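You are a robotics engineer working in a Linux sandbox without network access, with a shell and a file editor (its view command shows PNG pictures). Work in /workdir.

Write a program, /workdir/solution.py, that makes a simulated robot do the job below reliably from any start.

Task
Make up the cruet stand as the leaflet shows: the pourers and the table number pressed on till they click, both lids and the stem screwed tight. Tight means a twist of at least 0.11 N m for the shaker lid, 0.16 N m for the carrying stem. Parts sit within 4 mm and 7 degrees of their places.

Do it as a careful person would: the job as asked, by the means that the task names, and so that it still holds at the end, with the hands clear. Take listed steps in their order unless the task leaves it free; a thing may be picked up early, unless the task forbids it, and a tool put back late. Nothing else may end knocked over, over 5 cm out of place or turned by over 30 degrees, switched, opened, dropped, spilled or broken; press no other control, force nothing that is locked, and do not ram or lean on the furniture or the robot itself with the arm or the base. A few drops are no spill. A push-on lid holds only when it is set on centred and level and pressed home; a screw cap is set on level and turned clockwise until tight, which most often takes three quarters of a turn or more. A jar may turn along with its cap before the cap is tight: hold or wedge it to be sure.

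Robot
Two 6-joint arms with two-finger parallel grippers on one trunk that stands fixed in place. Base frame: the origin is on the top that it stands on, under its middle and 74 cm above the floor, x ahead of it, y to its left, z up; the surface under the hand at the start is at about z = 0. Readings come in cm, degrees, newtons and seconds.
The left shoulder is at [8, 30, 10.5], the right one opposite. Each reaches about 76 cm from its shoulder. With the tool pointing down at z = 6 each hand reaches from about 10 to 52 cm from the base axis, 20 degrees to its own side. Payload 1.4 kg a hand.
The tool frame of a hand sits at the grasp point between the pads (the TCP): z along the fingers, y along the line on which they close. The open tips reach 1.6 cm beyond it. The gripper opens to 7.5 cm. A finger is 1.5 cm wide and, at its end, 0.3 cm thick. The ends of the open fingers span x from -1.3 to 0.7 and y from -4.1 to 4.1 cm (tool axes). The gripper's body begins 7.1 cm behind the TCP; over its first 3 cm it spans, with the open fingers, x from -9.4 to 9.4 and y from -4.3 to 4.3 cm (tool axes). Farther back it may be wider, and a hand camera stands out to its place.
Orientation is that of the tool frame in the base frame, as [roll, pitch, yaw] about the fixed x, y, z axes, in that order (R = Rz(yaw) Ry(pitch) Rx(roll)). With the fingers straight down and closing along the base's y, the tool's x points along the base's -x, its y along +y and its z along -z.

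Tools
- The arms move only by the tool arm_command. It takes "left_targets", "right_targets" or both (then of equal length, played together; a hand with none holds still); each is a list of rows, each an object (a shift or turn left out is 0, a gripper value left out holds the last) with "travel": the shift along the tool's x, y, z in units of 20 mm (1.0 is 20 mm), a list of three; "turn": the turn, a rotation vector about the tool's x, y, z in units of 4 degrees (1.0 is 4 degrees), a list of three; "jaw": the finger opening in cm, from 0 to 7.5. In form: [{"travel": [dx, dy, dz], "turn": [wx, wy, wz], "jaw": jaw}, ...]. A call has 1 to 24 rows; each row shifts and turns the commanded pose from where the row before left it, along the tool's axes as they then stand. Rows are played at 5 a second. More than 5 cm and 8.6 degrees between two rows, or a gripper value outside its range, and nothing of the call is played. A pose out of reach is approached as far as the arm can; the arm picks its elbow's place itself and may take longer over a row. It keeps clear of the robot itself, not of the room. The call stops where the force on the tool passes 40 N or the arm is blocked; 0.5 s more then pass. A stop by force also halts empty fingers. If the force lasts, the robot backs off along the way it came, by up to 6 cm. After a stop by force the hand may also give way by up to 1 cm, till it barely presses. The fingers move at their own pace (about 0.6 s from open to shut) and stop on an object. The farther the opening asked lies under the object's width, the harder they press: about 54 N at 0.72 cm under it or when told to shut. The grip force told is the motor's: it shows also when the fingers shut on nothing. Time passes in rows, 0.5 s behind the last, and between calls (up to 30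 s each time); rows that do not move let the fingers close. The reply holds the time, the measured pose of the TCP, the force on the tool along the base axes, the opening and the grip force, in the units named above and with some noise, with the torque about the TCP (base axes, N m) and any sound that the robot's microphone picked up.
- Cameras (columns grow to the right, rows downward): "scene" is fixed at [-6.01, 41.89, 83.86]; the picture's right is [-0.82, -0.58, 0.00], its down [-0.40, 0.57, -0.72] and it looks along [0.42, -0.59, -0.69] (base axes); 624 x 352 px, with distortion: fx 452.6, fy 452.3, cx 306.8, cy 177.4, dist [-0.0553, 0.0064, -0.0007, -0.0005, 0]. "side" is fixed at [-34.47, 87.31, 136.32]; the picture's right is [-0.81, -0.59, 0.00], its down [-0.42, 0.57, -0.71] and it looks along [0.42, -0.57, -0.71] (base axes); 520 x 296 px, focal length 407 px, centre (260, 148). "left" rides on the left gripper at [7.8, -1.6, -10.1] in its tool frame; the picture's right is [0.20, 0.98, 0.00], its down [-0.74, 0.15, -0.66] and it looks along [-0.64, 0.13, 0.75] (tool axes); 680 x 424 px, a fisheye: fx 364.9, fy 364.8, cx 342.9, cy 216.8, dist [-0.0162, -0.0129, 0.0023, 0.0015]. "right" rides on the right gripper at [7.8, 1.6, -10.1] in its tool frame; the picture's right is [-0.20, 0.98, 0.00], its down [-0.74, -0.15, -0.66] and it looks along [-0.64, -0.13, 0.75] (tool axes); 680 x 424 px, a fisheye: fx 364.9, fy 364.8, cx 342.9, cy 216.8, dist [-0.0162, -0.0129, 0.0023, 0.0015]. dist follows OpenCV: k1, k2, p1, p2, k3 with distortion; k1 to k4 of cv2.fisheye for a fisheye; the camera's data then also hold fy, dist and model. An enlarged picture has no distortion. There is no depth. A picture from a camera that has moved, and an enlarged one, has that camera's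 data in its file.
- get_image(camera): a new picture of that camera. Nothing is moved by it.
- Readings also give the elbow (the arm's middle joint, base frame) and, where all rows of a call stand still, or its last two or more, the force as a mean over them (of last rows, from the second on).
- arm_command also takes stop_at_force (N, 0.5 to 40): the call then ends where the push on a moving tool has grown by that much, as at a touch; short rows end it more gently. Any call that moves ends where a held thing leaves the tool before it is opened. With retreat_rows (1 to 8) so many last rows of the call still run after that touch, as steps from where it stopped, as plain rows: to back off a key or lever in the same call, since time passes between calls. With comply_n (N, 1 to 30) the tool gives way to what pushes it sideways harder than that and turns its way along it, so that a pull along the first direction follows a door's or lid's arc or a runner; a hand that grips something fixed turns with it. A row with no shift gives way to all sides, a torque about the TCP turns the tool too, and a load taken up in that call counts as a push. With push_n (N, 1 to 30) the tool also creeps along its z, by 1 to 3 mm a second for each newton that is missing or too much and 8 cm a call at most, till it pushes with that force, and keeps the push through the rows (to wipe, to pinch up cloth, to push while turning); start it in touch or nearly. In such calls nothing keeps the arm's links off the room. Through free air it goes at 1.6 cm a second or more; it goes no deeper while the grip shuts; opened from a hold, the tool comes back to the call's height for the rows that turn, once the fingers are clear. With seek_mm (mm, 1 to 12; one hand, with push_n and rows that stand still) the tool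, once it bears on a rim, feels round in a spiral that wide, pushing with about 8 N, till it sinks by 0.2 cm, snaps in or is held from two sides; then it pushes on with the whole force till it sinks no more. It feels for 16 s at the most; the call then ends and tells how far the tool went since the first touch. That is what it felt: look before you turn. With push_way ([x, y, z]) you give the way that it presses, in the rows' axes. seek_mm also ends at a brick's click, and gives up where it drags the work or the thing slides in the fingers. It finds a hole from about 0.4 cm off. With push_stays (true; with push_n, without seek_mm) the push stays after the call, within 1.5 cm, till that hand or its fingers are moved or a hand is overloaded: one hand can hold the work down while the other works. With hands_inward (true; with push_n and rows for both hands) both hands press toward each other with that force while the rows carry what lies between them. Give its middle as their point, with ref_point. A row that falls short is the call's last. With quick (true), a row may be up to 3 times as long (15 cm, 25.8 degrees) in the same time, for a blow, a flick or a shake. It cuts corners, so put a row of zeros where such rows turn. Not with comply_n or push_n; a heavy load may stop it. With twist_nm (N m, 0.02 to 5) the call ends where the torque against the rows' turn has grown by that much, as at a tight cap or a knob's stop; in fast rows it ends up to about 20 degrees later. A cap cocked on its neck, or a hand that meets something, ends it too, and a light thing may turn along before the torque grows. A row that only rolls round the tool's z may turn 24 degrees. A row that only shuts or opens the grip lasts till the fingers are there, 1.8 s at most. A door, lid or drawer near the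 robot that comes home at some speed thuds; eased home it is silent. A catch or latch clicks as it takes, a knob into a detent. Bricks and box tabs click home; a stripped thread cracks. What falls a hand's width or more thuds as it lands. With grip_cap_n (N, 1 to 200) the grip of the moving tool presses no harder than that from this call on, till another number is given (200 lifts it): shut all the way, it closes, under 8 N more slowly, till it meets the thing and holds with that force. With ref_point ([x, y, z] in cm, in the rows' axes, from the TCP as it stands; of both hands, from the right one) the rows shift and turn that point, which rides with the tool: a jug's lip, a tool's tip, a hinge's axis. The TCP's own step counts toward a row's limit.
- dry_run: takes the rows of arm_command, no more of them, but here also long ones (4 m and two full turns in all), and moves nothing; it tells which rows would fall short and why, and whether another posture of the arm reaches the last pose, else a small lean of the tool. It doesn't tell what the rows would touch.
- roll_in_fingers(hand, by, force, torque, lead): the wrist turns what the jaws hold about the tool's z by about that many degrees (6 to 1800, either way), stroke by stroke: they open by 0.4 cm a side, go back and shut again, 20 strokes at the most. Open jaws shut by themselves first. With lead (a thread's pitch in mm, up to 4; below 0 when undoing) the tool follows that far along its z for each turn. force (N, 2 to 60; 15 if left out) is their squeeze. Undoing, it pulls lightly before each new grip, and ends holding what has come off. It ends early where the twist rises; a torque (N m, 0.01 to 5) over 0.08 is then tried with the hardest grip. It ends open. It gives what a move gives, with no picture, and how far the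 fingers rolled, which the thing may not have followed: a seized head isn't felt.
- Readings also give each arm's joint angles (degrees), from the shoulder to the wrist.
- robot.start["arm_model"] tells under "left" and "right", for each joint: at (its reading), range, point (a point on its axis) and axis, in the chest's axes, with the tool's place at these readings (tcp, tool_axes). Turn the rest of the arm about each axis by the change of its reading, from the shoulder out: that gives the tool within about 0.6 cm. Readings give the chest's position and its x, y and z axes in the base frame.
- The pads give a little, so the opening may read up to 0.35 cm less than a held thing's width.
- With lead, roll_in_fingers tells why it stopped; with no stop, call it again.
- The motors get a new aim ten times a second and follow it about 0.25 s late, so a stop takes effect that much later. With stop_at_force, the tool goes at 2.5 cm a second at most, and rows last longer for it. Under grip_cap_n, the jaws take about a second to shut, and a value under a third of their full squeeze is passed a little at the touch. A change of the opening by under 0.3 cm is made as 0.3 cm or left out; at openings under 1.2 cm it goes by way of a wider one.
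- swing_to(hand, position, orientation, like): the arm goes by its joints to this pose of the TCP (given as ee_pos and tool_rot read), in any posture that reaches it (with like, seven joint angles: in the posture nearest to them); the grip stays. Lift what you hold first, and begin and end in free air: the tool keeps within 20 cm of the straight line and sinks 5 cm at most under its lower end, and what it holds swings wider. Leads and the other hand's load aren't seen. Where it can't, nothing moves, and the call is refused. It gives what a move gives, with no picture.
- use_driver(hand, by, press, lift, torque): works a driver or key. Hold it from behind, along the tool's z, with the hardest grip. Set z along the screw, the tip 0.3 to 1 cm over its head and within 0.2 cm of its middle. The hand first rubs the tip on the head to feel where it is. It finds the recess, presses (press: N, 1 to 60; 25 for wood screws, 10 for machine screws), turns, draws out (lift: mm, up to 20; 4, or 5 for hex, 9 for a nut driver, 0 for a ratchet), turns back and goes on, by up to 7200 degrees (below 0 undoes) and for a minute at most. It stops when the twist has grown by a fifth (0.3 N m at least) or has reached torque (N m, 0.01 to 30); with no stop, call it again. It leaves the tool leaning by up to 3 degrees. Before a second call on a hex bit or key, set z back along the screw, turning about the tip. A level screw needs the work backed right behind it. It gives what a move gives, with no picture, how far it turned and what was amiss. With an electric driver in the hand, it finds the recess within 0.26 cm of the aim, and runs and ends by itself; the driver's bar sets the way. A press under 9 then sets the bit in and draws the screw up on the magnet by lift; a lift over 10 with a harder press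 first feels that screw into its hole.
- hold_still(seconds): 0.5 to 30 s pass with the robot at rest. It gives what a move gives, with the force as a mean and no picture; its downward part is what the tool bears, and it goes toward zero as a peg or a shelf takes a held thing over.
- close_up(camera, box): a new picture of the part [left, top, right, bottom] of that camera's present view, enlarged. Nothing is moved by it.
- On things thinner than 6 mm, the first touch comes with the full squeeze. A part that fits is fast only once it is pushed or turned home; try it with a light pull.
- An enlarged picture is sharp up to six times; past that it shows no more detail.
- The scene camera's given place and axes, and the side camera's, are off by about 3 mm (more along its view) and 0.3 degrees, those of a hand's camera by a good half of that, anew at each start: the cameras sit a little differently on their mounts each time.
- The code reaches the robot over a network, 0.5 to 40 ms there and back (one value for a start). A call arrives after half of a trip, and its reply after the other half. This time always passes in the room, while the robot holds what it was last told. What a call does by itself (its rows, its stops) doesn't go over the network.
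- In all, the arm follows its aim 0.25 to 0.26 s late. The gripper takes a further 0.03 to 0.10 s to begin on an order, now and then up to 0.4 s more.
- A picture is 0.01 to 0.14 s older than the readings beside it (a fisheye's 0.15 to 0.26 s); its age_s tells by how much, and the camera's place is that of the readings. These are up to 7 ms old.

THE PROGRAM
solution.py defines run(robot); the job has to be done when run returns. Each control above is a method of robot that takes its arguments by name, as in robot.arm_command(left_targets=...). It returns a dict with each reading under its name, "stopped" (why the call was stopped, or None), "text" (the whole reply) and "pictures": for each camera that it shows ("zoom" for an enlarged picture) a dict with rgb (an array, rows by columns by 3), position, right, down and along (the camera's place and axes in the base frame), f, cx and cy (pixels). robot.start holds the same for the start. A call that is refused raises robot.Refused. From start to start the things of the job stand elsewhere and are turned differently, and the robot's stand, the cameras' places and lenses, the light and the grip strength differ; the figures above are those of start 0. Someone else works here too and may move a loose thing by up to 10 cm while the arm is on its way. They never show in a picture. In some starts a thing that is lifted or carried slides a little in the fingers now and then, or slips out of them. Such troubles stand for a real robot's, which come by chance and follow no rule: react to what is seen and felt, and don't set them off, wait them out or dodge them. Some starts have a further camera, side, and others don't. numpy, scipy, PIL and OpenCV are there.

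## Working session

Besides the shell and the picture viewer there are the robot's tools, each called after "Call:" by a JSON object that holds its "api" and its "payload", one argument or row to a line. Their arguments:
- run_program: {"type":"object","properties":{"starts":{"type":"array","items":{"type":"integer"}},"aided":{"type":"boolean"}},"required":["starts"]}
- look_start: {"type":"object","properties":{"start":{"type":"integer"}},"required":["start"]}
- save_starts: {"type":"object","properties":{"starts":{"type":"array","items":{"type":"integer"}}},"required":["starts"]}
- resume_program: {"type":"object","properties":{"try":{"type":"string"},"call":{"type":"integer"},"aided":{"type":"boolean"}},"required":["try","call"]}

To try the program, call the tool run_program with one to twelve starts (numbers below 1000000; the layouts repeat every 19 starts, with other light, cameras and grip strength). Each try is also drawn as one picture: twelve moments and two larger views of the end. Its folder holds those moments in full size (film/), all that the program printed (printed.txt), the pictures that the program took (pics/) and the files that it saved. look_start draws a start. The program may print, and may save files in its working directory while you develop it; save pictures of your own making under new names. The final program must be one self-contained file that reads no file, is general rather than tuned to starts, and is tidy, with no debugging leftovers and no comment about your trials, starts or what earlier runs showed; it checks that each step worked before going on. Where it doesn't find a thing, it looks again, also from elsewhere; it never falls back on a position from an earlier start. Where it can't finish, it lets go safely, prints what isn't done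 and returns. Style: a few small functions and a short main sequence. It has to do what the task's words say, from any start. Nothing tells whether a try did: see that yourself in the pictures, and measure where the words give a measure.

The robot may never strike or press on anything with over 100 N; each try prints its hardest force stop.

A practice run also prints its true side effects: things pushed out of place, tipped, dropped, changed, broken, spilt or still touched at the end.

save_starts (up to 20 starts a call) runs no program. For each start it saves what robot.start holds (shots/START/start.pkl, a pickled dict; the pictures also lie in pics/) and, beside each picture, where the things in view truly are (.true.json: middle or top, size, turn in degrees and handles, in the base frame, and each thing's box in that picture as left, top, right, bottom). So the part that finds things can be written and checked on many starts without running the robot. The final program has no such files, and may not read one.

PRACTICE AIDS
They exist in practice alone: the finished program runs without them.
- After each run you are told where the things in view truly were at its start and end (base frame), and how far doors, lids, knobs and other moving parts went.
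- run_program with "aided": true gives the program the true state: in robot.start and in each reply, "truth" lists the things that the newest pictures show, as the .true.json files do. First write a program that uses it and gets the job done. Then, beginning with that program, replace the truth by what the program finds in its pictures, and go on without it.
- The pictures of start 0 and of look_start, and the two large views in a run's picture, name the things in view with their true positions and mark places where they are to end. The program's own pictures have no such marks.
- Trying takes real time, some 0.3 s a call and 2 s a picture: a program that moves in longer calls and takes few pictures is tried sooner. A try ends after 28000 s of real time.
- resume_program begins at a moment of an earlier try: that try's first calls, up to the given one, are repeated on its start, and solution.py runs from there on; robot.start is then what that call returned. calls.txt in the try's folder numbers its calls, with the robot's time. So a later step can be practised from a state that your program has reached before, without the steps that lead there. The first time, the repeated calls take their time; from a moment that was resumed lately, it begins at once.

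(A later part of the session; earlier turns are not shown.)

```bash
cd /workdir; ls; wc -l src/*; cat src/m1_geo.py src/m2_shapes.py src/dbg.py
```

```text
build.sh
dev
mont.py
pics
runs
shots
solution.py
src
start0
tmp
   71 src/dbg.py
  138 src/m1_geo.py
  148 src/m2_shapes.py
  165 src/m3_see.py
  311 src/m4_world.py
  228 src/m5_plan.py
  193 src/m6_find.py
  189 src/m7_hands.py
   91 src/m8_task.py
   34 src/x1.py
   13 src/x2.py
   39 src/x_truth.py
 1620 total
"""Make up a cruet stand with two arms.

One Kalman filter holds the poses of all things and cameras and the errors of both arms. It is fed by fitting the
outlines of the parts' models to pictures. Grasps and paths are planned against the same models.
Lengths are in cm, angles in degrees, poses are 4 x 4 matrices, and every part's frame sits at its foot, z up.
"""
import itertools
import re
from collections import namedtuple
from copy import copy
from functools import partial

import cv2
import numpy as np
from scipy.sparse.csgraph import dijkstra
from scipy.spatial.distance import cdist
from scipy.spatial.transform import Rotation


class Trouble(Exception):
    """A step did not work."""


class Missing(Trouble):
    """A thing is not where it was thought to be."""

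    def __init__(self, thing):
        super().__init__(f'the {thing.name} is not where it was')
        thing.misses = 9


# ---------------------------------------------------------------- geometry

inv = np.linalg.inv
length = partial(np.linalg.norm, axis=-1)
X, Y, Z = np.eye(3)


def unit(v):
    return v / (length(v)[..., None] + 1e-12)


def frame(axes, at=(0, 0, 0)):
    T = np.zeros(np.broadcast_shapes(np.shape(axes)[:-2], np.shape(at)[:-1]) + (4, 4))
    T[..., :3, :3], T[..., :3, 3], T[..., 3, 3] = axes, at, 1
    return T


def pose(turn=(0, 0, 0), at=(0, 0, 0)):
    axes = Rotation.from_rotvec(np.reshape(turn, (-1, 3)), degrees=True).as_matrix()
    return frame(axes.reshape(np.shape(turn) + (3,)), at)


def shift(x=0.0, y=0.0, z=0.0):
    return frame(np.eye(3), np.stack(np.broadcast_arrays(x, y, z), -1))


def spin(axis, angle):
    return pose(np.multiply.outer(angle, axis))


def nudge(T, step):
    return T @ pose(step[..., :3], step[..., 3:])


def change(A, B):
    """The turn and shift, in A's axes, that take A to B."""
    D = inv(A) @ B
    turn = Rotation.from_matrix(D[..., :3, :3].reshape(-1, 3, 3)).as_rotvec(degrees=True)
    return np.concatenate([turn.reshape(D.shape[:-2] + (3,)), D[..., :3, 3]], -1)


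def apply(T, points):
    return np.asarray(points) @ T[:3, :3].T + T[:3, 3]


def adjoint(T):
    """Maps a small turn and shift in T's own axes to the frame that T is given in."""
    R = T[:3, :3]
    return np.block([[R, np.zeros((3, 3))], [np.radians(np.cross(T[:3, 3], R.T).T), R]])


def tilt(T):
    return np.degrees(np.arccos(np.clip(T[..., 2, 2], -1, 1)))


def lying(T):
    return 45 < tilt(T) < 135


def heading(v):
    return np.degrees(np.arctan2(v[..., 1], v[..., 0]))


def leaning(yaw, lean):
    """A tool whose fingers point down, leant towards the compass direction yaw."""
    return spin(Z, yaw) @ spin(Y, 180 - np.asarray(lean))


# ---------------------------------------------------------------- kinematics

LINKS = np.array([[0, 0, 0], [2, 0, 0], [0, 0, 26.4], [24.5, 0, 6], [7.4, 0, 0], [0, 0, 0]])
AXES = np.array([Z, Y, Y, Y, Z, X])
FLANGE = pose(90 * Y, (16.63, 0, -4.4))
LOW = np.array([-115, -88, -62, -88, -88, -118])
HIGH = np.array([115, 118, 85, 88, 88, 118])


def forward(base, q):
    """Frames of the six links and of the tool."""
    frames = [shift(*base)]
    for i in range(6):
        frames.append(frames[-1] @ pose(q[..., i, None] * AXES[i], LINKS[i]))
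    return frames[1:] + [frames[-1] @ FLANGE]


def inverse(base, T):
    """Joint angles for tool poses; the arm is stretched where they lie out of reach."""
    T = T @ inv(FLANGE)
    wrist, d = T[..., :3, 3] - base, T[..., :3, 0]
    out = unit(wrist * [1, 1, 0])
    across = np.cross(Z, out)
    pitch = np.arctan2(-d[..., 2], np.sum(d * out, -1))
    r = length(wrist[..., :2]) - LINKS[1, 0] - LINKS[4, 0] * np.cos(pitch)
    z = wrist[..., 2] + LINKS[4, 0] * np.sin(pitch)
    a, b, c = length(LINKS[2]), length(LINKS[3]), np.hypot(r, z)
    upper = np.arctan2(z, r) + np.arccos(np.clip((a * a + c * c - b * b) / (2 * a * c), -1, 1))
    fore = np.arctan2(z - a * np.sin(upper), r - a * np.cos(upper)) - np.arctan2(LINKS[3, 2], LINKS[3, 0])
    top = np.sin(pitch)[..., None] * out + np.cos(pitch)[..., None] * Z
    roll = np.arctan2(np.sum(T[..., :3, 1] * top, -1), np.sum(T[..., :3, 2] * top, -1))
    return np.degrees(np.stack([np.arctan2(out[..., 1], out[..., 0]), np.pi / 2 - upper, upper - fore - np.pi / 2,
                                pitch + fore, np.arcsin(np.clip(np.sum(d * across, -1), -1, 1)), roll], -1))


def joint_room(q):
    return np.minimum(q - LOW, HIGH - q).min(-1)


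# ---------------------------------------------------------------- models of the things

# How the logarithms of red, green and blue change when a thing of that colour is entered across its outline.
# Zeros stand for a change either way. Plain things only hide others.
COLOURS = dict(dict.fromkeys(['plain', 'steel', 'plate', 'glaze', 'paper', 'hand'], (0, 0, 0)),
               yellow=(.5, .5, -1), red=(1, -1, 0), green=(-1, 1, 0), white=(.33, .33, .33), black=(-.33, -.33, -.33),
               wood=(.6, -1, -.3), tray=(0, -.3, -.7))
POLARITY = np.array(list(COLOURS.values()), np.float32)
BACKDROPS = np.isin([*COLOURS, 'table'], ['tray', 'paper', 'table'])

Mesh = namedtuple('Mesh', 'quads normals quad_colours edges edge_colours')
Solid = namedtuple('Solid', 'radius low high x y half_x half_y wall', defaults=(0, 0, 0, 0, None))
Grip = namedtuple('Grip', 'height depth width yaws', defaults=[np.arange(0, 360, 15)])
# A shape's tilts are those at which it may rest, with how likely each is; its turns are the span of distinct yaws.
Shape = namedtuple('Shape', 'mesh solids grip tilts turns socket', defaults=(None, {0: 1}, 360, None))
STANDING = {0: 1, 90: .7}


def loft(colour, rings, T=np.eye(4), step=0.5):
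    """Faces and edges of the surface through anticlockwise rings, listed from the bottom over the outside to the top."""
    rings = apply(T, rings)
    V = np.concatenate([np.linspace(a, b, int(length(b - a).max() / step) + 1, endpoint=False)
                        for a, b in zip(rings, rings[1:])] + [rings[-1:]])
    W = np.roll(V, -1, 1)
    quads = np.stack([V[:-1], W[:-1], W[1:], V[1:]], 2)
    n = unit(np.cross(quads[:, :, 2] - quads[:, :, 0], quads[:, :, 3] - quads[:, :, 1]))
    edges = np.concatenate([np.stack([V[1:-1], W[1:-1], n[:-1], n[1:]], 2).reshape(-1, 4, 3),
                            np.stack([V[:-1], V[1:], n, np.roll(n, 1, 1)], 2).reshape(-1, 4, 3)])
    edges = edges[(length(edges[:, 0] - edges[:, 1]) > 1e-3) & (np.sum(edges[:, 2] * edges[:, 3], 1) < .99999)]
    c = list(COLOURS).index(colour)
    return Mesh(quads.reshape(-1, 4, 3), n.reshape(-1, 3), np.full(n[..., 0].size, c), edges, np.full(len(edges), c))


def lathe(colour, profile, T=np.eye(4), sides=32):
    a = np.arange(sides) * 2 * np.pi / sides
    circle = np.c_[np.cos(a), np.sin(a), 0 * a] * 2 / (1 + np.cos(np.pi / sides))
    return loft(colour, [r * circle + z * Z for r, z in profile], T)


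def ring(colour, inner, outer, low, high, at):
    return lathe(colour, [(inner, low), (outer, low), (outer, high), (inner, high), (inner, low)], shift(*at))


def slab(colour, half_x, half_y, profile, T=np.eye(4), step=0.5):
    """A rectangle swept with a profile of (corner radius, height); a radius of None closes the surface."""
    corners = np.array([[1, 1], [-1, 1], [-1, -1], [1, -1], [1, 1]]) * [half_x, half_y]
    centres, angles = [], []
    for k, (a, b) in enumerate(zip(corners, corners[1:])):
        side = np.linspace(a, b, int(length(b - a) / step) + 1, endpoint=False)
        centres += [a] * 6 + list(side)
        angles += list(np.linspace(k, k + 1, 6, endpoint=False)) + [k + 1] * len(side)
    centres, angles = np.c_[centres, np.zeros(len(centres))], np.array(angles) * np.pi / 2
    outward = np.c_[np.cos(angles), np.sin(angles), 0 * angles]
    return loft(colour, [(0 * centres if r is None else centres + r * outward) + z * Z for r, z in profile], T, 2 * step)


def merge(*meshes):
    return Mesh(*map(np.concatenate, zip(*meshes)))


def cruet(colour):
    profile = [(0, 0), (2.21, 0), (2.4, .21), (2.4, 6.1), (2.14, 7.2), (1.6, 8), (1.28, 8.8), (1.15, 9.6), (1.15, 10.6),
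               (.85, 10.6), (.85, 8), (0, 8)]
    solids = [Solid(2.4, 0, 7.3), Solid(1.7, 0, 8.7), Solid(1.15, 0, 10.6)]
    return Shape(lathe(colour, profile), solids, Grip(5.2, .3, 4.8), STANDING, 0)


def shaker(colour):
    profile = [(0, 0), (1.72, 0), (1.9, .21), (1.9, 4.6), (1.7, 5), (1.42, 5.01), (1.42, 6), (1.2, 6), (1.2, 5), (0, 5)]
    return Shape(lathe(colour, profile), [Solid(1.9, 0, 5), Solid(1.45, 0, 6)], Grip(3.7, .7, 3.8), STANDING, 0)


def socket(radius, height):
    return Shape(ring('plain', radius - .35, radius, 0, height, (0, 0)), [Solid(radius, 0, height)])


def finger(side):
    """A finger whose pad lies in the plane y = 0."""
    sections = [(-6.3, .5, -9.4, .2, 2.6), (-5.1, .5, -9.4, .2, 2.6), (-3.4, .75, -5.5, .2, 1.6), (-2, .7, -3.75, .17, 1.1),
                (-1, .7, -2.65, .04, .7), (1.56, .67, -.52, 0, .27)]
    rings = []
    for z, front, back, inner, outer in sections:
        low, high = sorted([side * inner, side * outer])
        corners = np.array([[front, low, z], [front, high, z], [back, high, z], [back, low, z], [front, low, z]])
        rings.append(np.concatenate([np.linspace(a, b, n, endpoint=False)
                                     for a, b, n in zip(corners, corners[1:], (2, 10, 2, 10))]))
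    return loft('hand', rings + [0 * rings[-1] + rings[-1].mean(0)])


RINGS = dict(yellow=(3, 6.2, 2.55), red=(3, -6.2, 2.55), white=(-3.8, 6.2, 2.05), black=(-3.8, -6.2, 2.05),
             green=(-4, 0, 1.75))
STUD = (3, 0)
STAND = Shape(
    merge(slab('plate', 4.1, 7.1, [(None, 0), (2, .3), (2.9, .3), (2.9, .9), (None, .9)]),
          lathe('steel', [(1.1, .9), (1.1, 1.3), (.3, 1.3), (.3, 2.6), (0, 2.6)], shift(*STUD), 20),
          *[ring(colour, r, r + .35, .9, 2.5, (x, y)) for colour, (x, y, r) in RINGS.items()]),
    [Solid(2.9, 0, .9, 0, 0, 4.1, 7.1), Solid(.3, 0, 2.6, *STUD)]
    + [Solid(r + .17, 0, 2.5, x, y, wall=.17) for x, y, r in RINGS.values()])
HOLDER = Shape(
    merge(lathe('green', [(0, 0), (1.45, 0), (1.6, .2), (1.6, 4.4), (1.27, 4.4), (1.27, 3), (0, 3)]),
          lathe('plain', [(0, 3), (1.15, 3), (1.15, 6.5), (0, 6.5)], sides=12)),
    [Solid(1.6, 0, 4.4), Solid(1.2, 0, 6.6)], Grip(3.6, .8, 3.2), STANDING, 0)
LID = Shape(
    lathe('steel', [(0, 0), (1.9, 0), (1.9, 1), (1.76, 1.4), (1.53, 1.7), (.8, 1.87), (0, 1.9)]),
    [Solid(1.9, 0, 1.9)], Grip(.85, 1.2, 3.8), {0: 1, 180: .7}, 0)
STEM = Shape(
    merge(lathe('steel', [(0, 0), (1.15, 0), (1.15, 1.9), (.49, 2.45), (.49, 9.9)]),
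          lathe('wood', [(0, 9.9), (1.05, 9.9), (1.4, 10.4), (1.4, 12.7), (1.05, 13.1), (0, 13.1)]),
          lathe('steel', [(.38, 13.1), (.38, 14.1), (.25, 14.3), (0, 14.3)], sides=20)),
    [Solid(1.15, 0, 2.2), Solid(.5, 0, 14.3), Solid(1.4, 9.9, 13.1)], Grip(11.5, .3, 2.8), STANDING, 0,
    socket(1.5, 1.8))
POURER = Shape(
    merge(lathe('black', [(0, 0), (.65, 0), (.76, .3), (.76, 1.45), (1.25, 1.451), (1.25, 2.45), (0, 2.5)]),
          lathe('steel', [(.26, 2.5), (.26, 4.2)], sides=16), lathe('plain', [(.26, 4.2), (.7, 5.5), (0, 5.6)], sides=8)),
    [Solid(.76, 0, 2), Solid(1.25, 1.45, 2.5), Solid(.7, 2, 5.6)], Grip(2.2, 1.1, 2.5), {0: 1, 90: .9}, 0,
    socket(1.2, 1.3))
NUMBER = Shape(
    merge(lathe('red', [(0, 0), (1.2, 0), (1.2, 1.5), (.9, 1.64), (0, 1.64)]),
          slab('red', .16, 2.15, [(None, 1.64), (.05, 1.64), (.05, 5), (None, 5)])),
    [Solid(1.2, 0, 1.6), Solid(.05, 1.6, 5, 0, 0, .16, 2.15)], Grip(2.3, 1.15, 4.4, np.array([0, 180])), {0: 1, 105: 1})
TRAY = Shape(slab('tray', 14.3, 11.8, [(None, 0), (1.7, 0), (1.7, .95), (.5, .4), (None, .4)], step=1),
             [Solid(1.7, 0, .4, 0, 0, 14.3, 11.8), Solid(1.5, 0, .8, 0, 0, 14.3, 11.8, .2)], turns=180)
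LEAFLET = Shape(slab('paper', .1, 21.1, [(None, 0), (.02, 0), (.02, 30.5), (None, 30.5)], step=1),
                [Solid(.1, 0, 30.5, 0, 0, .2, 21)], None, {29: 1}, 50)
KINDS = {'stand': STAND, 'first tray': TRAY, 'second tray': TRAY, 'leaflet': LEAFLET, 'oil cruet': cruet('yellow'),
         'vinegar cruet': cruet('red'), 'toothpick holder': HOLDER, 'table number': NUMBER,
         'pepper shaker': shaker('black'), 'stem': STEM, 'first pourer': POURER, 'second pourer': POURER,
         'salt shaker': shaker('glaze'), 'first lid': LID, 'second lid': LID}
FINGERS = {side: Shape(finger(side), []) for side in (-1, 1)}
PALM = slab('plain', 1, 4.3, [(None, -8.8), (.1, -8.8), (.1, -5.8), (None, -5.8)], shift(.3))


def row_of_balls(start, end, radius):
    return np.c_[np.linspace(start, end, n := int(length(np.subtract(end, start)) / max(radius, .6)) + 2), [radius] * n]


# Balls (x, y, z, radius) that fill a finger, the rest of the hand, and the links that carry it.
FINGER_BALLS = np.concatenate([row_of_balls((.7 - r, r, z), (back + r, r, z), r) for z, back, r in [
    (1.43, -.6, .15), (.8, -1.3, .21), (0, -2, .27), (-1, -2.7, .36), (-2, -3.8, .55), (-3.4, -5.6, .8),
    (-5.4, -9.4, 1.3)]])
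HAND_BALLS = np.concatenate(
    [row_of_balls((x, -3.2, -7.8), (x, 3.2, -7.8), 1.4) for x in (-.7, -3.2, -5.6, -8.1)]
    + [row_of_balls((-4.4, 0, -11), (-4.4, 0, -17), 3.1), row_of_balls((-8.2, -2, -9.8), (-8.2, 2, -9.8), 1.4),
       row_of_balls((-1, 0, -11.5), (7, 0, -11.5), 1.5)])
LINK_BALLS = {0: row_of_balls((0, 0, -7), (0, 0, 0), 5), 1: row_of_balls((0, 0, 0), (0, 0, 26.4), 4.5),
              2: row_of_balls((3, 0, 5), (24.5, 0, 6), 4), 3: row_of_balls((7.4, 0, 0), (7.4, 0, 7), 3.5)}


import builtins, pickle, time
np.set_printoptions(precision=2, suppress=True, linewidth=200)
class DBG:
    truth = []; n = 0; keep = True; dump = False; last = {}; t = 0; calls = 0; pics = []
    NAMES = {'stand': 'cruet stand base', 'oil': 'small oil cruet', 'vinegar': 'small vinegar cruet', 'salt': 'glazed salt shaker', 'pepper': 'glazed pepper shaker',
             'holder': 'toothpick holder', 'pourer': 'cruet pourer', 'lid': 'shaker lid', 'stem': 'carrying stem', 'number': 'table number', 'tray': 'cruet tray'}
    @staticmethod
    def log(*a):
        with open('log.txt', 'a') as f: builtins.print(f'[{DBG.calls}|{DBG.t:.0f}]', *a, file=f)
    @staticmethod
    def true(body):
        key = next((k for k in DBG.NAMES if k in body.name.split(' ')), None)
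        c = [t for t in DBG.truth if key and t['name'] == DBG.NAMES[key] and 'size' in t]
        if not c: return None
        return min(c, key=lambda t: length(apply(body.T, [0, 0, t['size'][2] / 2]) - t['centre']))
    @staticmethod
    def err(body):
        t = DBG.true(body)
        return '' if t is None else '%s tilt %.0f/%s' % (np.round(apply(body.T, [0, 0, t['size'][2] / 2]) - t['centre'], 2), tilt(body.T), t['tilt'])
    @staticmethod
    def looked(room, camera, p, bodies, found, seen, u):
        DBG.n += 1
        DBG.log('look', DBG.n, camera.name, '|u|=%.1f' % length(u), ' '.join('%s:%.2f/%d' % (b.name.replace(' ', '_') or 'f', f, s) for b, f, s in zip(bodies, found, seen) if s > 3))
        if DBG.keep:
            b, placed, others, balls = room.stage(camera, p)
            R = p.render(placed + others, balls)
            if DBG.dump: pickle.dump(({**p.__dict__, 'rgb': p.rgb.astype(np.uint8), 'tints': None}, [(x.name, T) for x, (_, T) in zip(b, placed)], [T for _, T in others], balls), open('d%03d.pkl' % DBG.n, 'wb'))
            im = (255 * (p.rgb[:, :, ::-1] / 255) ** .7).astype(np.uint8).copy()
            for m, T in placed:
                for x in p.outline(m, T, R)[1]: cv2.circle(im, tuple(np.rint(x * 16).astype(int).tolist()), 11, (255, 255, 0), -1, cv2.LINE_AA, 4)
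            cv2.imwrite('v%03d_%s.jpg' % (DBG.n, camera.name), im, [1, 88])
    @staticmethod
    def located(thing, q, T):
        b = copy(thing); b.parent, b.local = None, T
        others = [a for a, B in DBG.best if length(middle(thing.shape, B) - middle(thing.shape, T)) > 3]
        t = DBG.true(b)
        DBG.log('located', thing.name, '%.2f/%.2f' % (q, max(others + [0])), DBG.err(b) or T[:3, 3], 'axis %.0f' % heading(T[:3, 2]) if tilt(T) > 45 else 'yaw %.0f' % heading(T[:3, 0]), t and t['yaw'])
    @staticmethod
    def show(tag, arm, *parts):
        DBG.log('  ##', tag, arm.reply[arm.name+'_force'], arm.reply[arm.name+'_moment'], 'z %.2f' % arm.given[2,3], arm.jaw, *['%s %d %d |' % (t['centre'], t['yaw'], t['tilt']) for p in parts if (t := DBG.true(p))], DBG.err(parts[0]))
    @staticmethod
    def save(room, thing, views, area):
        for v in views:
            if not hasattr(v.picture, 'id'):
                v.picture.id = DBG.saved = getattr(DBG, 'saved', 0) + 1
                pickle.dump(({**v.picture.__dict__, 'rgb': v.picture.rgb.astype(np.uint8), 'tints': None}, v.back, [(0 if m is PALM else 1 if m is FINGERS[1].mesh else -1, T) for m, T in v.hands], v.balls), open('p%03d.pkl' % DBG.saved, 'wb'))
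        with open('spots.pkl', 'ab') as f: pickle.dump((thing.name, [v.picture.id for v in views], area, [(t.name, t.T) for t in room.things], DBG.truth), f)
    @staticmethod
    def wrap(robot):
        class W:
            def __getattr__(s, k):
                f = getattr(robot, k)
                if not callable(f) or k == 'Refused': return f
                def g(**kw):
                    r = f(**kw); DBG.calls += 1
                    if r.get('truth'):
                        names = {t['name'] for t in r['truth']}
                        DBG.truth = r['truth'] + [t for t in DBG.truth if t['name'] not in names or (t['name'] in ('cruet tray', 'cruet pourer', 'shaker lid') and sum(u['name'] == t['name'] for u in r['truth']) < 2 and all(length(np.subtract(t['centre'], u['centre'])) > 2.5 for u in r['truth'] if u['name'] == t['name']))][:14]
                    DBG.t = r.get('time', DBG.t)
                    if k not in ('get_image', 'close_up'):
                        extra = {a: v for a, v in r.items() if not a.startswith(('left_', 'right_', 'chest')) and a not in ('text', 'truth', 'pictures', 'time') and v is not None and 'joints allow' not in a and not a.startswith(('stops so', 'stopped in'))}
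                        opts = {a: v for a, v in kw.items() if not a.endswith('targets') and a != 'push_way'}
                        if extra or set(opts) - {'grip_cap_n'}:
                            h = 'left' if 'left_targets' in kw else 'right'
                            DBG.log('  call', h[0], opts, 'pos', r.get(h + '_ee_pos'), 'F', r.get(h + '_force'), 'M', r.get(h + '_moment'), extra)
                    return r
                return g
        DBG.truth = robot.start.get('truth', [])
        return W()
```

```bash
cd /workdir; cat src/m3_see.py src/m4_world.py
```

```text
# ---------------------------------------------------------------- pictures

class Picture:
    """A picture with its lens."""

    def __init__(self, data):
        self.rgb = data['rgb'].astype(np.float32)
        self.size = np.array(self.rgb.shape[1::-1])
        self.focal = np.array([data['f'], data.get('fy', data['f'])])
        self.centre = np.array([data['cx'], data['cy']])
        self.model, self.dist = data.get('model'), data.get('dist')
        u, _, vt = np.linalg.svd(np.array([data['right'], data['down'], data['along']]).T)
        self.given = frame(u @ vt, data['position'])

    def project(self, Q):
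        """Pixels of points in the camera's frame."""
        if self.model == 'fisheye':
            r = length(Q[..., :2]) + 1e-9
            angle = np.minimum(np.arctan2(r, Q[..., 2]), 1.4)
            xy = Q[..., :2] * (angle * np.polyval(np.r_[self.dist[::-1], 1], angle ** 2) / r)[..., None]
        else:
            xy = np.clip(Q[..., :2] / np.maximum(Q[..., 2:], 1e-3), -1.5, 1.5)
            if self.model:
                k1, k2, p1, p2, k3 = self.dist
                r2 = np.sum(xy * xy, -1, keepdims=True)
                xy = xy * (np.polyval([k3, k2, k1, 1], r2) + 2 * xy @ [[p2], [p1]]) + r2 * [p2, p1]
        return xy * self.focal + self.centre

    def inside(self, uv, border=0):
        return ((uv > border) & (uv < self.size - 1 - border)).all(-1)

    def pixel(self, uv):
        """Index of the nearest pixels."""
        uv = np.clip(uv + .5, 0, self.size - 1).astype(int)
        return uv[..., 1], uv[..., 0]

    def render(self, placed, balls=np.zeros((0, 4))):
        """Distance and colour per pixel of (mesh, pose) pairs and of balls, all in the camera's frame."""
        outlines, far, colours = [], [], []
        for mesh, T in placed:
            front = np.sum((inv(T)[:3, 3] - mesh.quads[:, 0]) * mesh.normals, 1) > 0
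            Q = apply(T, mesh.quads[front])
            uv = self.project(Q)
            shown = (Q[..., 2].min(1) > 1) & (uv.max(1) > 0).all(1) & (uv.min(1) < self.size).all(1)
            outlines += list(uv[shown])
            far += list(length(Q[shown].mean(1)))
            colours += list(mesh.quad_colours[front][shown])
        balls = balls[balls[:, 2] > balls[:, 3]]
        across = unit(np.cross(balls[:, :3], Y))
        rim = balls[:, None, :3] + 1.1 * balls[:, None, 3:] * np.stack(
            [np.cos(a) * across + np.sin(a) * np.cross(unit(balls[:, :3]), across) for a in np.arange(10) * np.pi / 5], 1)
        outlines += list(self.project(rim))
        far += list(length(balls[:, :3]) - balls[:, 3])
        face = np.full(self.rgb.shape[:2], -1, np.int32)
        for k in np.argsort(far)[::-1].tolist():
            cv2.fillConvexPoly(face, np.rint(outlines[k] * 16).astype(np.int32), k, 8, 4)
        return np.append(far, 1e3)[face], np.array(colours + [0] * len(balls) + [-1])[face]

    def outline(self, mesh, T, rendered=None):
        """The visible outline of a mesh: its points, their pixels, outward normals, colours and weights."""
        E = mesh.edges
        middle = (E[:, 0] + E[:, 1]) / 2
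        sight = inv(T)[:3, 3] - middle
        keep = (np.sum(sight * E[:, 2], 1) * np.sum(sight * E[:, 3], 1) < 0) & (mesh.edge_colours > 0)
        E, points, colours = E[keep], middle[keep], mesh.edge_colours[keep]
        Q = apply(T, points)
        uv, far = self.project(Q), length(Q)
        along = self.project(apply(T, E[:, 1])) - self.project(apply(T, E[:, 0]))
        normals = unit(along[:, ::-1] * [1, -1])
        outward = self.project(apply(T, points + .01 * (E[:, 2] + E[:, 3]))) - uv
        normals *= np.sign(np.sum(normals * outward, 1))[:, None]
        keep = Q[:, 2] > 2
        if rendered:
            depth, colour = rendered
            outer, inner = self.pixel(uv + 2.5 * normals), self.pixel(uv - 1.5 * normals)
            keep &= (self.inside(uv, 6) & (depth[outer] > far - .45) & (depth[inner] > far - 2)
                     & (colour[inner] == colours) & ((colour[outer] != colours) | (depth[outer] > far + 3)))
        return points[keep], uv[keep], normals[keep], colours[keep], np.minimum(length(along)[keep] / 4, 1.5)

    def motion(self, T, points):
        """Pixels that points of a body move per degree and per cm of the body's own turn and shift."""
        steps = np.concatenate([np.radians(np.cross(np.eye(3)[:, None], points)), np.eye(3)[:, None] + 0 * points])
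        return np.moveaxis(self.project(apply(T, points + steps / 1e3)) - self.project(apply(T, points)), 0, -1) * 1e3

    def edges(self, uv, normals, colours, reach):
        """Offsets along the normals, and strengths, of the four likeliest edges of the right colour at each point."""
        offsets = np.arange(-reach - 2, reach + 2.01, .5)
        profile = 0
        for aside in (-1.5, 0, 1.5):
            at = ((uv + aside * normals[:, ::-1] * [1, -1])[:, None] + offsets[:, None] * normals[:, None])
            profile += cv2.remap(self.rgb, at.astype(np.float32), None, cv2.INTER_CUBIC, None, cv2.BORDER_REPLICATE) / 3
        root = np.sqrt(np.maximum(profile, 0) + 12)
        steep = length(profile[:, 2:-6] - profile[:, 6:-2]) / (2 * root[:, 4:-4].mean(2))
        step, polarity = 2 * np.log(root[:, :-8] / root[:, 8:]), POLARITY[colours][:, None]
        agrees = np.sum(step * polarity, 2) / (length(step) * length(polarity) + .02)
        gate = np.where(polarity.any(2), np.clip(4 * agrees, 0, 1), 1)[:, 1:-1]
        a, b, c = steep[:, :-2], steep[:, 1:-1], steep[:, 2:]
        where = offsets[5:-5] + .5 * np.clip(.5 * (a - c) / np.minimum(a - 2 * b + c, -1e-6), -.5, .5)
        strength = np.where((b > a) & (b >= c), gate * b * b / (b * b + 1.44), 0)
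        best = np.argsort(-strength, 1)[:, :4]
        return np.take_along_axis(where, best, 1), np.take_along_axis(strength, best, 1)

    def contrast(self, uv, normals, colours, gap):
        """From -0.3 to 1: how well the colour steps across the outline at each point."""
        if not hasattr(self, 'tints'):
            weights = np.where(POLARITY.any(1)[:, None], POLARITY, .33)
            self.tints = np.log(cv2.GaussianBlur(self.rgb, (0, 0), 1.2) + 12) @ weights.T
        step = self.tints[self.pixel(uv - gap * normals) + (colours,)] - self.tints[self.pixel(uv + gap * normals) + (colours,)]
        return np.maximum(np.tanh(4 * np.where(POLARITY[colours].any(-1), step, np.abs(step))), -.3) * self.inside(uv)


def search(picture, uv, normals, colours, weights, motion):
    """Try out the main ways in which an outline may be off. Gives the best offset, and what stays free after it."""
    rng = np.random.default_rng(0)
    some = rng.choice(len(uv), min(len(uv), 300), False, weights / weights.sum())
    uv, normals, colours, motion = uv[some], normals[some], colours[some], motion[some]
    _, spread, ways = np.linalg.svd(np.concatenate(motion) / np.sqrt(len(uv)), full_matrices=False)
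    count = min(np.sum(spread > 1), 8) if spread[0] > 2.5 else 0
    spread, ways = spread[:count], ways[:count]
    best = np.zeros((1, count))
    if count:
        tries = rng.normal(size=(int(np.clip(300 * spread[0], 1000, 5000)), count)) * 1.4
        for gap in np.geomspace(np.clip(spread[0] / 2, 3.5, 14), 2, 5 + 3 * (spread[0] > 8)):
            moved = uv + np.moveaxis(motion @ ways.T @ tries.T, 2, 0)
            score = picture.contrast(moved, normals, colours, gap).mean(1) - .003 * np.sum(tries ** 2, 1)
            best = tries[np.argsort(-score)[:30]]
            tries = np.r_[best, np.repeat(best, 20, 0) + rng.normal(size=(600, count)) * np.minimum((.6 * gap - .5) / spread, .5)]
    return best[0] @ ways, np.eye(motion.shape[2]) - ways.T * np.maximum(1 - 1.5 / spread, 0) @ ways


def fit(picture, placed, others, balls, root):
    """Fit (mesh, pose) pairs to a picture. Each has seven unknowns, turn, shift and swelling, which are root @ u
    with u of unit variance. Gives u, what the picture tells of it, and each mesh's share of found outline."""
    roots = root.reshape(len(placed), 7, -1)
    u, trust = np.zeros(len(root)), np.ones(len(placed))
    for reach in 0, 8, 5, 4:
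        now = [(mesh, nudge(T, (r @ u)[:6])) for (mesh, T), r in zip(placed, roots)]
        rendered = picture.render(now + others, balls)
        lines = [picture.outline(mesh, T, rendered) for mesh, T in now]
        motion = np.concatenate([picture.motion(T, line[0]) @ r[:6] for (_, T), line, r in zip(now, lines, roots)])
        _, uv, normals, colours, weights = map(np.concatenate, zip(*lines))
        owner = np.repeat(np.arange(len(lines)), [len(line[0]) for line in lines])
        seen = np.bincount(owner, weights, len(placed))
        if len(uv) < 10:
            return 0 * u, np.zeros_like(root), 0 * seen, 0 * seen
        if reach == 0:
            free = np.eye(len(u))
            for group in [owner >= 0] + [owner == k for k in np.argsort(-seen) if seen[k] > 8]:
                step, rest = search(picture, (uv + motion @ u)[group], normals[group], colours[group], weights[group],
                                    motion[group] @ free)
                u, free = u + free @ step, free @ rest
            continue
        offsets, strengths = picture.edges(uv, normals, colours, reach)
        rows = np.einsum('ij,ijk->ik', normals, motion) + roots[owner, 6]
        offsets += (rows @ u - roots[owner, 6] @ u)[:, None]
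        for blur in np.geomspace(reach / 2.5, max(reach / 6, .7), 6):
            likely = strengths * np.exp(-.5 * ((offsets - (rows @ u)[:, None]) / blur) ** 2)
            share = likely / (likely.sum(1, keepdims=True) + .1) * (weights * trust[owner])[:, None] / (2 * blur) ** 2
            told = rows.T * share.sum(1) @ rows
            u = np.linalg.solve(told + np.eye(len(u)), rows.T @ np.sum(share * offsets, 1))
        found = np.bincount(owner, weights * likely.max(1), len(placed)) / (seen + 1e-6)
        trust = np.clip(found * 10 - 1.2, 0, 1) * np.clip(seen / 10 - .5, 0, 1) if reach < 8 else trust
    return u, told, found, seen


# ---------------------------------------------------------------- what is known of the room

class Belief:
    """A Kalman filter over the errors of all bodies."""

    def __init__(self):
        self.cov, self.bodies = np.zeros((0, 0)), []

    def add(self, body, spread):
        slot = slice(len(self.cov), len(self.cov) + len(spread))
        self.cov = np.pad(self.cov, (0, len(spread)))
        self.cov[slot, slot] = np.diag(np.square(spread))
        self.bodies.append(body)
        return slot

    def whiten(self, rows, noise):
        """The root of a measurement's covariance, and the gain from the whitened measurement to the errors."""
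        root = np.linalg.cholesky(rows @ self.cov @ rows.T + np.diag(np.square(noise)))
        return root, np.linalg.solve(root, rows @ self.cov).T

    def update(self, gain, u, share):
        self.cov -= gain @ share @ gain.T
        step = gain @ u
        for body in self.bodies:
            body.correct(step[body.slot])

    def transform(self, slot, rows):
        self.cov[slot] = rows @ self.cov
        self.cov[:, slot] = self.cov @ rows.T


def spread(turn, at):
    return np.r_[np.ones(3) * turn, np.ones(3) * at]


class Body:
    """Something rigid whose pose on its parent is estimated."""

    def __init__(self, parent, local, doubt, shape=None, name=''):
        self.parent, self.local, self.shape, self.name, self.misses = parent, local, shape, name, 0
        self.belief = parent.belief if parent else Belief()
        self.slot = self.belief.add(self, doubt)

    @property
    def T(self):
        return self.parent.T @ self.local if self.parent else self.local

    def chain(self):
        """This body and all that carry it."""
        return [self] + (self.parent.chain() if self.parent else [])

    def correct(self, step):
        self.local = nudge(self.local, step)

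    def motion(self):
        """How the errors turn and shift this body in the room."""
        rows = self.parent.motion() if self.parent else np.zeros((6, len(self.belief.cov)))
        rows[:, self.slot] += adjoint(self.T)
        return rows

    def error(self, other):
        """How the errors turn and shift this body, in its own axes, against another."""
        return adjoint(inv(self.T)) @ (self.motion() - other.motion())

    def doubt(self, other):
        rows = self.error(other)
        return rows @ self.belief.cov @ rows.T

    def loosen(self, turn, at):
        """Allow for an unknown turn and shift of that size, given in the room's axes."""
        axes = np.kron(np.eye(2), self.T[:3, :3])
        self.belief.cov[self.slot, self.slot] += axes.T * spread(turn, at) ** 2 @ axes

    def attach(self, parent):
        self.belief.transform(self.slot, self.error(parent))
        self.parent, self.local = parent, inv(parent.T) @ self.T

    def put(self, parent, local, turn, at):
        """Forget what was known of this body and start again from a pose."""
        self.belief.transform(self.slot, np.zeros((6, len(self.belief.cov))))
        self.parent, self.local, self.misses = parent, local, 0
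        self.loosen(turn, at)

    def constrain(self, other, misfit, noise):
        """Take in that misfit(pose on the other body) is about zero."""
        T = inv(other.T) @ self.T
        slope = np.array([misfit(nudge(T, step)) - misfit(T) for step in np.eye(6) / 1e3]).T * 1e3
        root, gain = self.belief.whiten(slope @ self.error(other), noise)
        self.belief.update(gain, np.linalg.solve(root, -misfit(T)), np.eye(len(root)))

    def distance(self, points):
        """From points to this body's solids; under zero within them."""
        P, nearest = apply(inv(self.T), points), np.full(len(points), 99.0)
        corners = self.shape.mesh.quads[::7, 0]
        near = ((P > corners.min(0) - 9) & (P < corners.max(0) + 9)).all(1)
        P = P[near]
        for s in self.shape.solids:
            x, y = np.abs(P[:, 0] - s.x) - s.half_x, np.abs(P[:, 1] - s.y) - s.half_y
            flat = outside(x, y) - s.radius
            flat = np.abs(flat) - s.wall if s.wall else flat
            nearest[near] = np.minimum(nearest[near], outside(flat, np.maximum(s.low - P[:, 2], P[:, 2] - s.high)))
        return nearest


def outside(a, b):
    return np.hypot(np.maximum(a, 0), np.maximum(b, 0)) + np.minimum(np.maximum(a, b), 0)


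def read_pose(reply, hand):
    return frame(Rotation.from_euler('xyz', reply[hand + '_tool_rot'], degrees=True).as_matrix(), reply[hand + '_ee_pos'])


class Arm(Body):
    """An arm whose joints differ from their readings by an offset, a slope, their play and a slow drift."""
    PLAY = np.array([.22, .22, .22, .22, .22, .42])
    STIFFNESS = np.radians([80, 80, 80, 10, 10, 10])
    DRIFT = .4

    def __init__(self, robot, table, name):
        super().__init__(table, None, np.repeat([2, .6, .08, self.DRIFT], 6), name=name)
        self.robot, self.errors = robot, np.r_[np.zeros(12), self.PLAY, np.zeros(6)]
        self.base = np.r_[robot.start['arm_model'][name]['point'][0][:2], robot.start['chest position'][2]]
        self.fingers = {side: Body(self, np.eye(4), spread(.1, .02), shape) for side, shape in FINGERS.items()}
        self.read, self.lag = inverse(self.base, read_pose(robot.start, name)), np.zeros(6)
        self.held, self.heard, self.side = None, '', np.sign(self.base[1])
        self.home = self.lookout(25 * self.side)
        self.sense(robot.start)
        self.aim = self.given
        self.mount = inv(self.given) @ Picture(robot.start['pictures'][name]).given
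        self.camera = Body(self, self.mount, spread(.17, (.13, .13, .22)), name=name)

    def lookout(self, towards):
        """A high pose from which the hand's camera sees the table in that direction."""
        return forward(self.base, np.array([towards, -10, 3, 84, 0, 0]))[-1]

    def terms(self, read, lag):
        return np.hstack([np.eye(6), np.diag((read - [0, 30, -10, 55, 0, 0]) / 40), np.diag(lag), np.eye(6)])

    @property
    def q(self):
        return self.read + self.terms(self.read, self.lag) @ self.errors

    @property
    def T(self):
        return forward(self.base, self.q)[-1]

    def correct(self, step):
        self.errors += step

    def motion(self):
        joints = np.array([adjoint(T)[:, :3] @ axis for T, axis in zip(forward(self.base, self.q), AXES)]).T
        rows = np.zeros((6, len(self.belief.cov)))
        rows[:, self.slot] = joints @ self.terms(self.read, self.lag)
        return rows

    def drift(self, travel):
        keep, slot = np.exp(-travel / 50), slice(self.slot.stop - 6, self.slot.stop)
        self.errors[-6:] *= keep
        self.belief.transform(slot, np.eye(len(self.belief.cov))[slot] * keep)
        self.belief.cov[slot, slot] += np.eye(6) * self.DRIFT ** 2 * (1 - keep ** 2)

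    def sense(self, reply, corners=()):
        """Take in the readings after a move that went by these joint readings."""
        self.reply, self.given, self.jaw = reply, read_pose(reply, self.name), reply[self.name + '_grip_width']
        travel = 0
        for read in [*corners, inverse(self.base, self.given)]:
            self.lag = np.clip(self.lag - (read - self.read) / self.PLAY, -1, 1)
            travel, self.read = travel + length(read - self.read), read
        self.drift(travel)
        for side, finger in self.fingers.items():
            finger.local = shift(y=side * self.jaw / 2)

    def reading_for(self, q, lag):
        return q - self.terms(q - self.errors[:6], lag) @ self.errors

    def play(self, poses, corners=(), touching=False, **options):
        """Command poses, given as they would be read, and tell why the move ended early, if it did.
        In free air the aim is then taken to be where the tool is."""
        steps = change(np.concatenate([[self.aim], poses[:-1]]), poses)
        rows = [dict(travel=list(step[3:] / 2), turn=list(step[:3] / 4)) for step in steps]
        for first in range(0, len(rows), 24):
            reply = self.robot.arm_command(**{self.name + '_targets': rows[first:first + 24]}, **options)
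            self.heard += reply.get('heard') or ''
            short = re.search(r'out of reach.*?(\d+)', reply['text'])
            if stopped := reply['stopped'] or short and 'out of reach':
                poses, corners = poses[:first + int(short[1])] if short else poses, ()
                break
        self.sense(reply, corners)
        self.aim = poses[-1] if touching and not reply['stopped'] else self.given
        if self.held and self.jaw < self.held.shape.grip.width - 1:
            part, self.held = self.held, None
            part.put(self.parent, shift(*part.T[:2, 3]), 0, 0)
            raise Missing(part)
        return stopped

    def follow(self, corners, pace=2.5):
        """Move by the joints through true joint angles."""
        ways = np.diff([self.q, *corners], axis=0)
        reads = [self.reading_for(q, -np.clip(way / self.PLAY, -1, 1)) for q, way in zip(corners, ways)]
        poses = []
        for a, b in zip([self.read] + reads, reads):
            fine = forward(self.base, np.linspace(a, b, 9))[-1]
            steps = change(fine[:-1], fine[1:])
            count = int(12 * max(length(steps[:, 3:]).max() / pace, length(steps[:, :3]).max() / 7.5)) + 2
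            eased = (1 - np.cos(np.linspace(0, np.pi, count + 1)[1:, None])) / 2
            poses += list(forward(self.base, a + eased * (b - a))[-1])
        if stopped := self.play(np.array(poses + poses[-1:]), reads[:-1]):
            raise Trouble(f'the {self.name} arm was stopped: {stopped}')

    def pressing(self, q, at):
        """How far the joints' aims must be set off, per newton, for the tool to bear straight down on a point."""
        levers = [np.cross(T[..., :3, :3] @ axis, at - T[..., :3, 3])[..., 2] for T, axis in zip(forward(self.base, q), AXES)]
        return -np.stack(levers, -1) / 100 / self.STIFFNESS

    def line(self, goal, pace=.6, turn=5, pivot=None, press=None, **options):
        """Move the tool, or a pivot that rides with it, straight to a true pose. With press, it is in touch with
        something and comes to bear straight down with that many newtons."""
        offset = inv(self.T) @ (self.T if pivot is None else pivot)
        step = change(self.T @ offset, goal @ offset)
        count = int(max(length(step[3:]) / pace, length(step[:3]) / turn, 0 if press is None else 3)) + 1
        shares = np.r_[np.arange(1, count + 1) / count, 1][:, None]
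        q = inverse(self.base, nudge(self.T @ offset, shares * step) @ inv(offset))
        reads = np.array([self.reading_for(a, np.clip(self.lag - (a - self.q) / self.PLAY, -1, 1)) for a in q])
        if press is not None:
            ramp, at = np.minimum(shares * count / 4, 1), (forward(self.base, q)[-1] @ offset)[:, :3, 3]
            reads += (1 - ramp) * (inverse(self.base, self.aim) - self.read) + ramp * press * self.pressing(q, at)
        return self.play(forward(self.base, reads)[-1], touching=press is not None, **options)

    def settle(self, goal, way):
        """Come to a pose with every joint turning as it will when the tool goes on in that way, so that no play is left."""
        q = inverse(self.base, goal)
        back = inverse(self.base, shift(*-way) @ goal) - q
        self.follow([q + np.where(back < -.15, np.minimum(back, -.9), np.maximum(back, .9)), q], pace=.8)

    def grip(self, jaw):
        self.sense(self.robot.arm_command(**{self.name + '_targets': [dict(jaw=float(min(jaw, 7.5))), {}, {}]}))

    def balls(self, q, jaw, fingers=True):
        """Balls (x, y, z, radius) that fill the hand, what it holds, and the links, at these joint angles."""
        hand = [(FINGER_BALLS + [0, jaw / 2, 0, 0]) * [1, side, 1, 1] for side in (-1, 1) if fingers]
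        hand += [[[*self.mount[:3, 3] - 1.3 * self.mount[:3, 2], 2]], HAND_BALLS]
        if self.held and fingers:
            skin = self.held.shape.mesh.quads[:, 0]
            hand.append(np.pad(apply(self.held.local, skin[::len(skin) // 90 | 1]), ((0, 0), (0, 1))))
        frames = forward(self.base, q)
        groups = [(frames[-1], np.concatenate(hand))] + [(frames[i], balls) for i, balls in LINK_BALLS.items()]
        placed = [balls[:, :3] @ np.swapaxes(T[..., :3, :3], -1, -2) + T[..., None, :3, 3] for T, balls in groups]
        centres, radii = np.concatenate(placed, -2), np.concatenate([balls[:, 3:] for _, balls in groups])
        return np.concatenate([centres, np.broadcast_to(radii, centres.shape[:-1] + (1,))], -1)


class Room:
    """The robot, its cameras and the things on the table."""

    def __init__(self, robot):
        self.robot, self.things = robot, []
        self.table = Body(None, np.eye(4), np.zeros(6))
        self.arms = [Arm(robot, self.table, name) for name in ('left', 'right')]
        self.lenses = {name: Picture(data) for name, data in robot.start['pictures'].items()}
        self.scene = Body(self.table, self.lenses['scene'].given, spread(.3, (.3, .3, .5)), name='scene')

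    def other(self, arm):
        return self.arms[arm is self.arms[0]]

    def view(self, camera, picture):
        """The estimated pose from which a picture was taken."""
        if camera is self.scene:
            return camera.T @ inv(self.lenses[camera.name].given) @ picture.given
        return camera.T @ inv(camera.parent.given @ camera.parent.mount) @ picture.given

    def snap(self, camera, at=None, half=8):
        """A new picture; enlarged, if a point is given, to about half cm round it. None if that is not in view."""
        if at is None:
            return Picture(self.robot.get_image(camera=camera.name)['pictures'][camera.name])
        lens, Q = self.lenses[camera.name], apply(inv(camera.T), at)
        uv, reach = lens.project(Q), max(half * lens.focal[0] / length(Q), 24)
        if Q[2] < 0 or not lens.inside(uv, 10):
            return None
        box = np.clip([uv - reach, uv + reach], 0, lens.size).astype(int).ravel().tolist()
        return Picture(self.robot.close_up(camera=camera.name, box=box)['pictures']['zoom'])

    def stage(self, camera, picture):
        """The bodies in a picture with their meshes and poses, and what else hides them, in the camera's frame."""
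        back, bodies = inv(self.view(camera, picture)), []
        for body in self.things + [finger for arm in self.arms for finger in arm.fingers.values()]:
            Q = apply(back @ body.T, body.shape.mesh.quads[::11, 0])
            if np.any((Q[:, 2] > 1) & picture.inside(picture.project(Q), -20)):
                bodies.append(body)
        balls = np.concatenate([arm.balls(arm.q, 0, False) for arm in self.arms if arm is not camera.parent])
        return (bodies, [(body.shape.mesh, back @ body.T) for body in bodies],
                [(PALM, back @ arm.T) for arm in self.arms], np.c_[apply(back, balls[:, :3]), balls[:, 3]])

    def look(self, camera, at=None, half=8, picture=None):
        """Correct the belief by a picture. Gives, for each body that should be well in view, how much of it was found."""
        picture = picture or self.snap(camera, at, half)
        bodies, placed, others, balls = self.stage(camera, picture) if picture else [[]] * 4
        if not bodies:
            return {}
        rows = np.concatenate([np.pad(body.error(camera), ((0, 1), (0, 0))) for body in bodies])
        noise = np.concatenate([np.r_[spread(.15, .02 + .0004 * length(T[:3, 3])),
                                      .4 + .015 * picture.focal[0] / length(T[:3, 3])] for _, T in placed])
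        root, gain = camera.belief.whiten(rows, noise)
        u, told, found, seen = fit(picture, placed, others, balls, root)
        camera.belief.update(gain, u, np.eye(len(u)) - inv(np.eye(len(u)) + told))
        DBG.looked(self, camera, picture, bodies, found, seen, u)  # dbg
        for body, share, amount in zip(bodies, found, seen):
            if amount > 20:
                body.misses = (body.misses + 1) * (share < .15)
        return {body: share for body, share, amount in zip(bodies, found, seen) if amount > 10}
```

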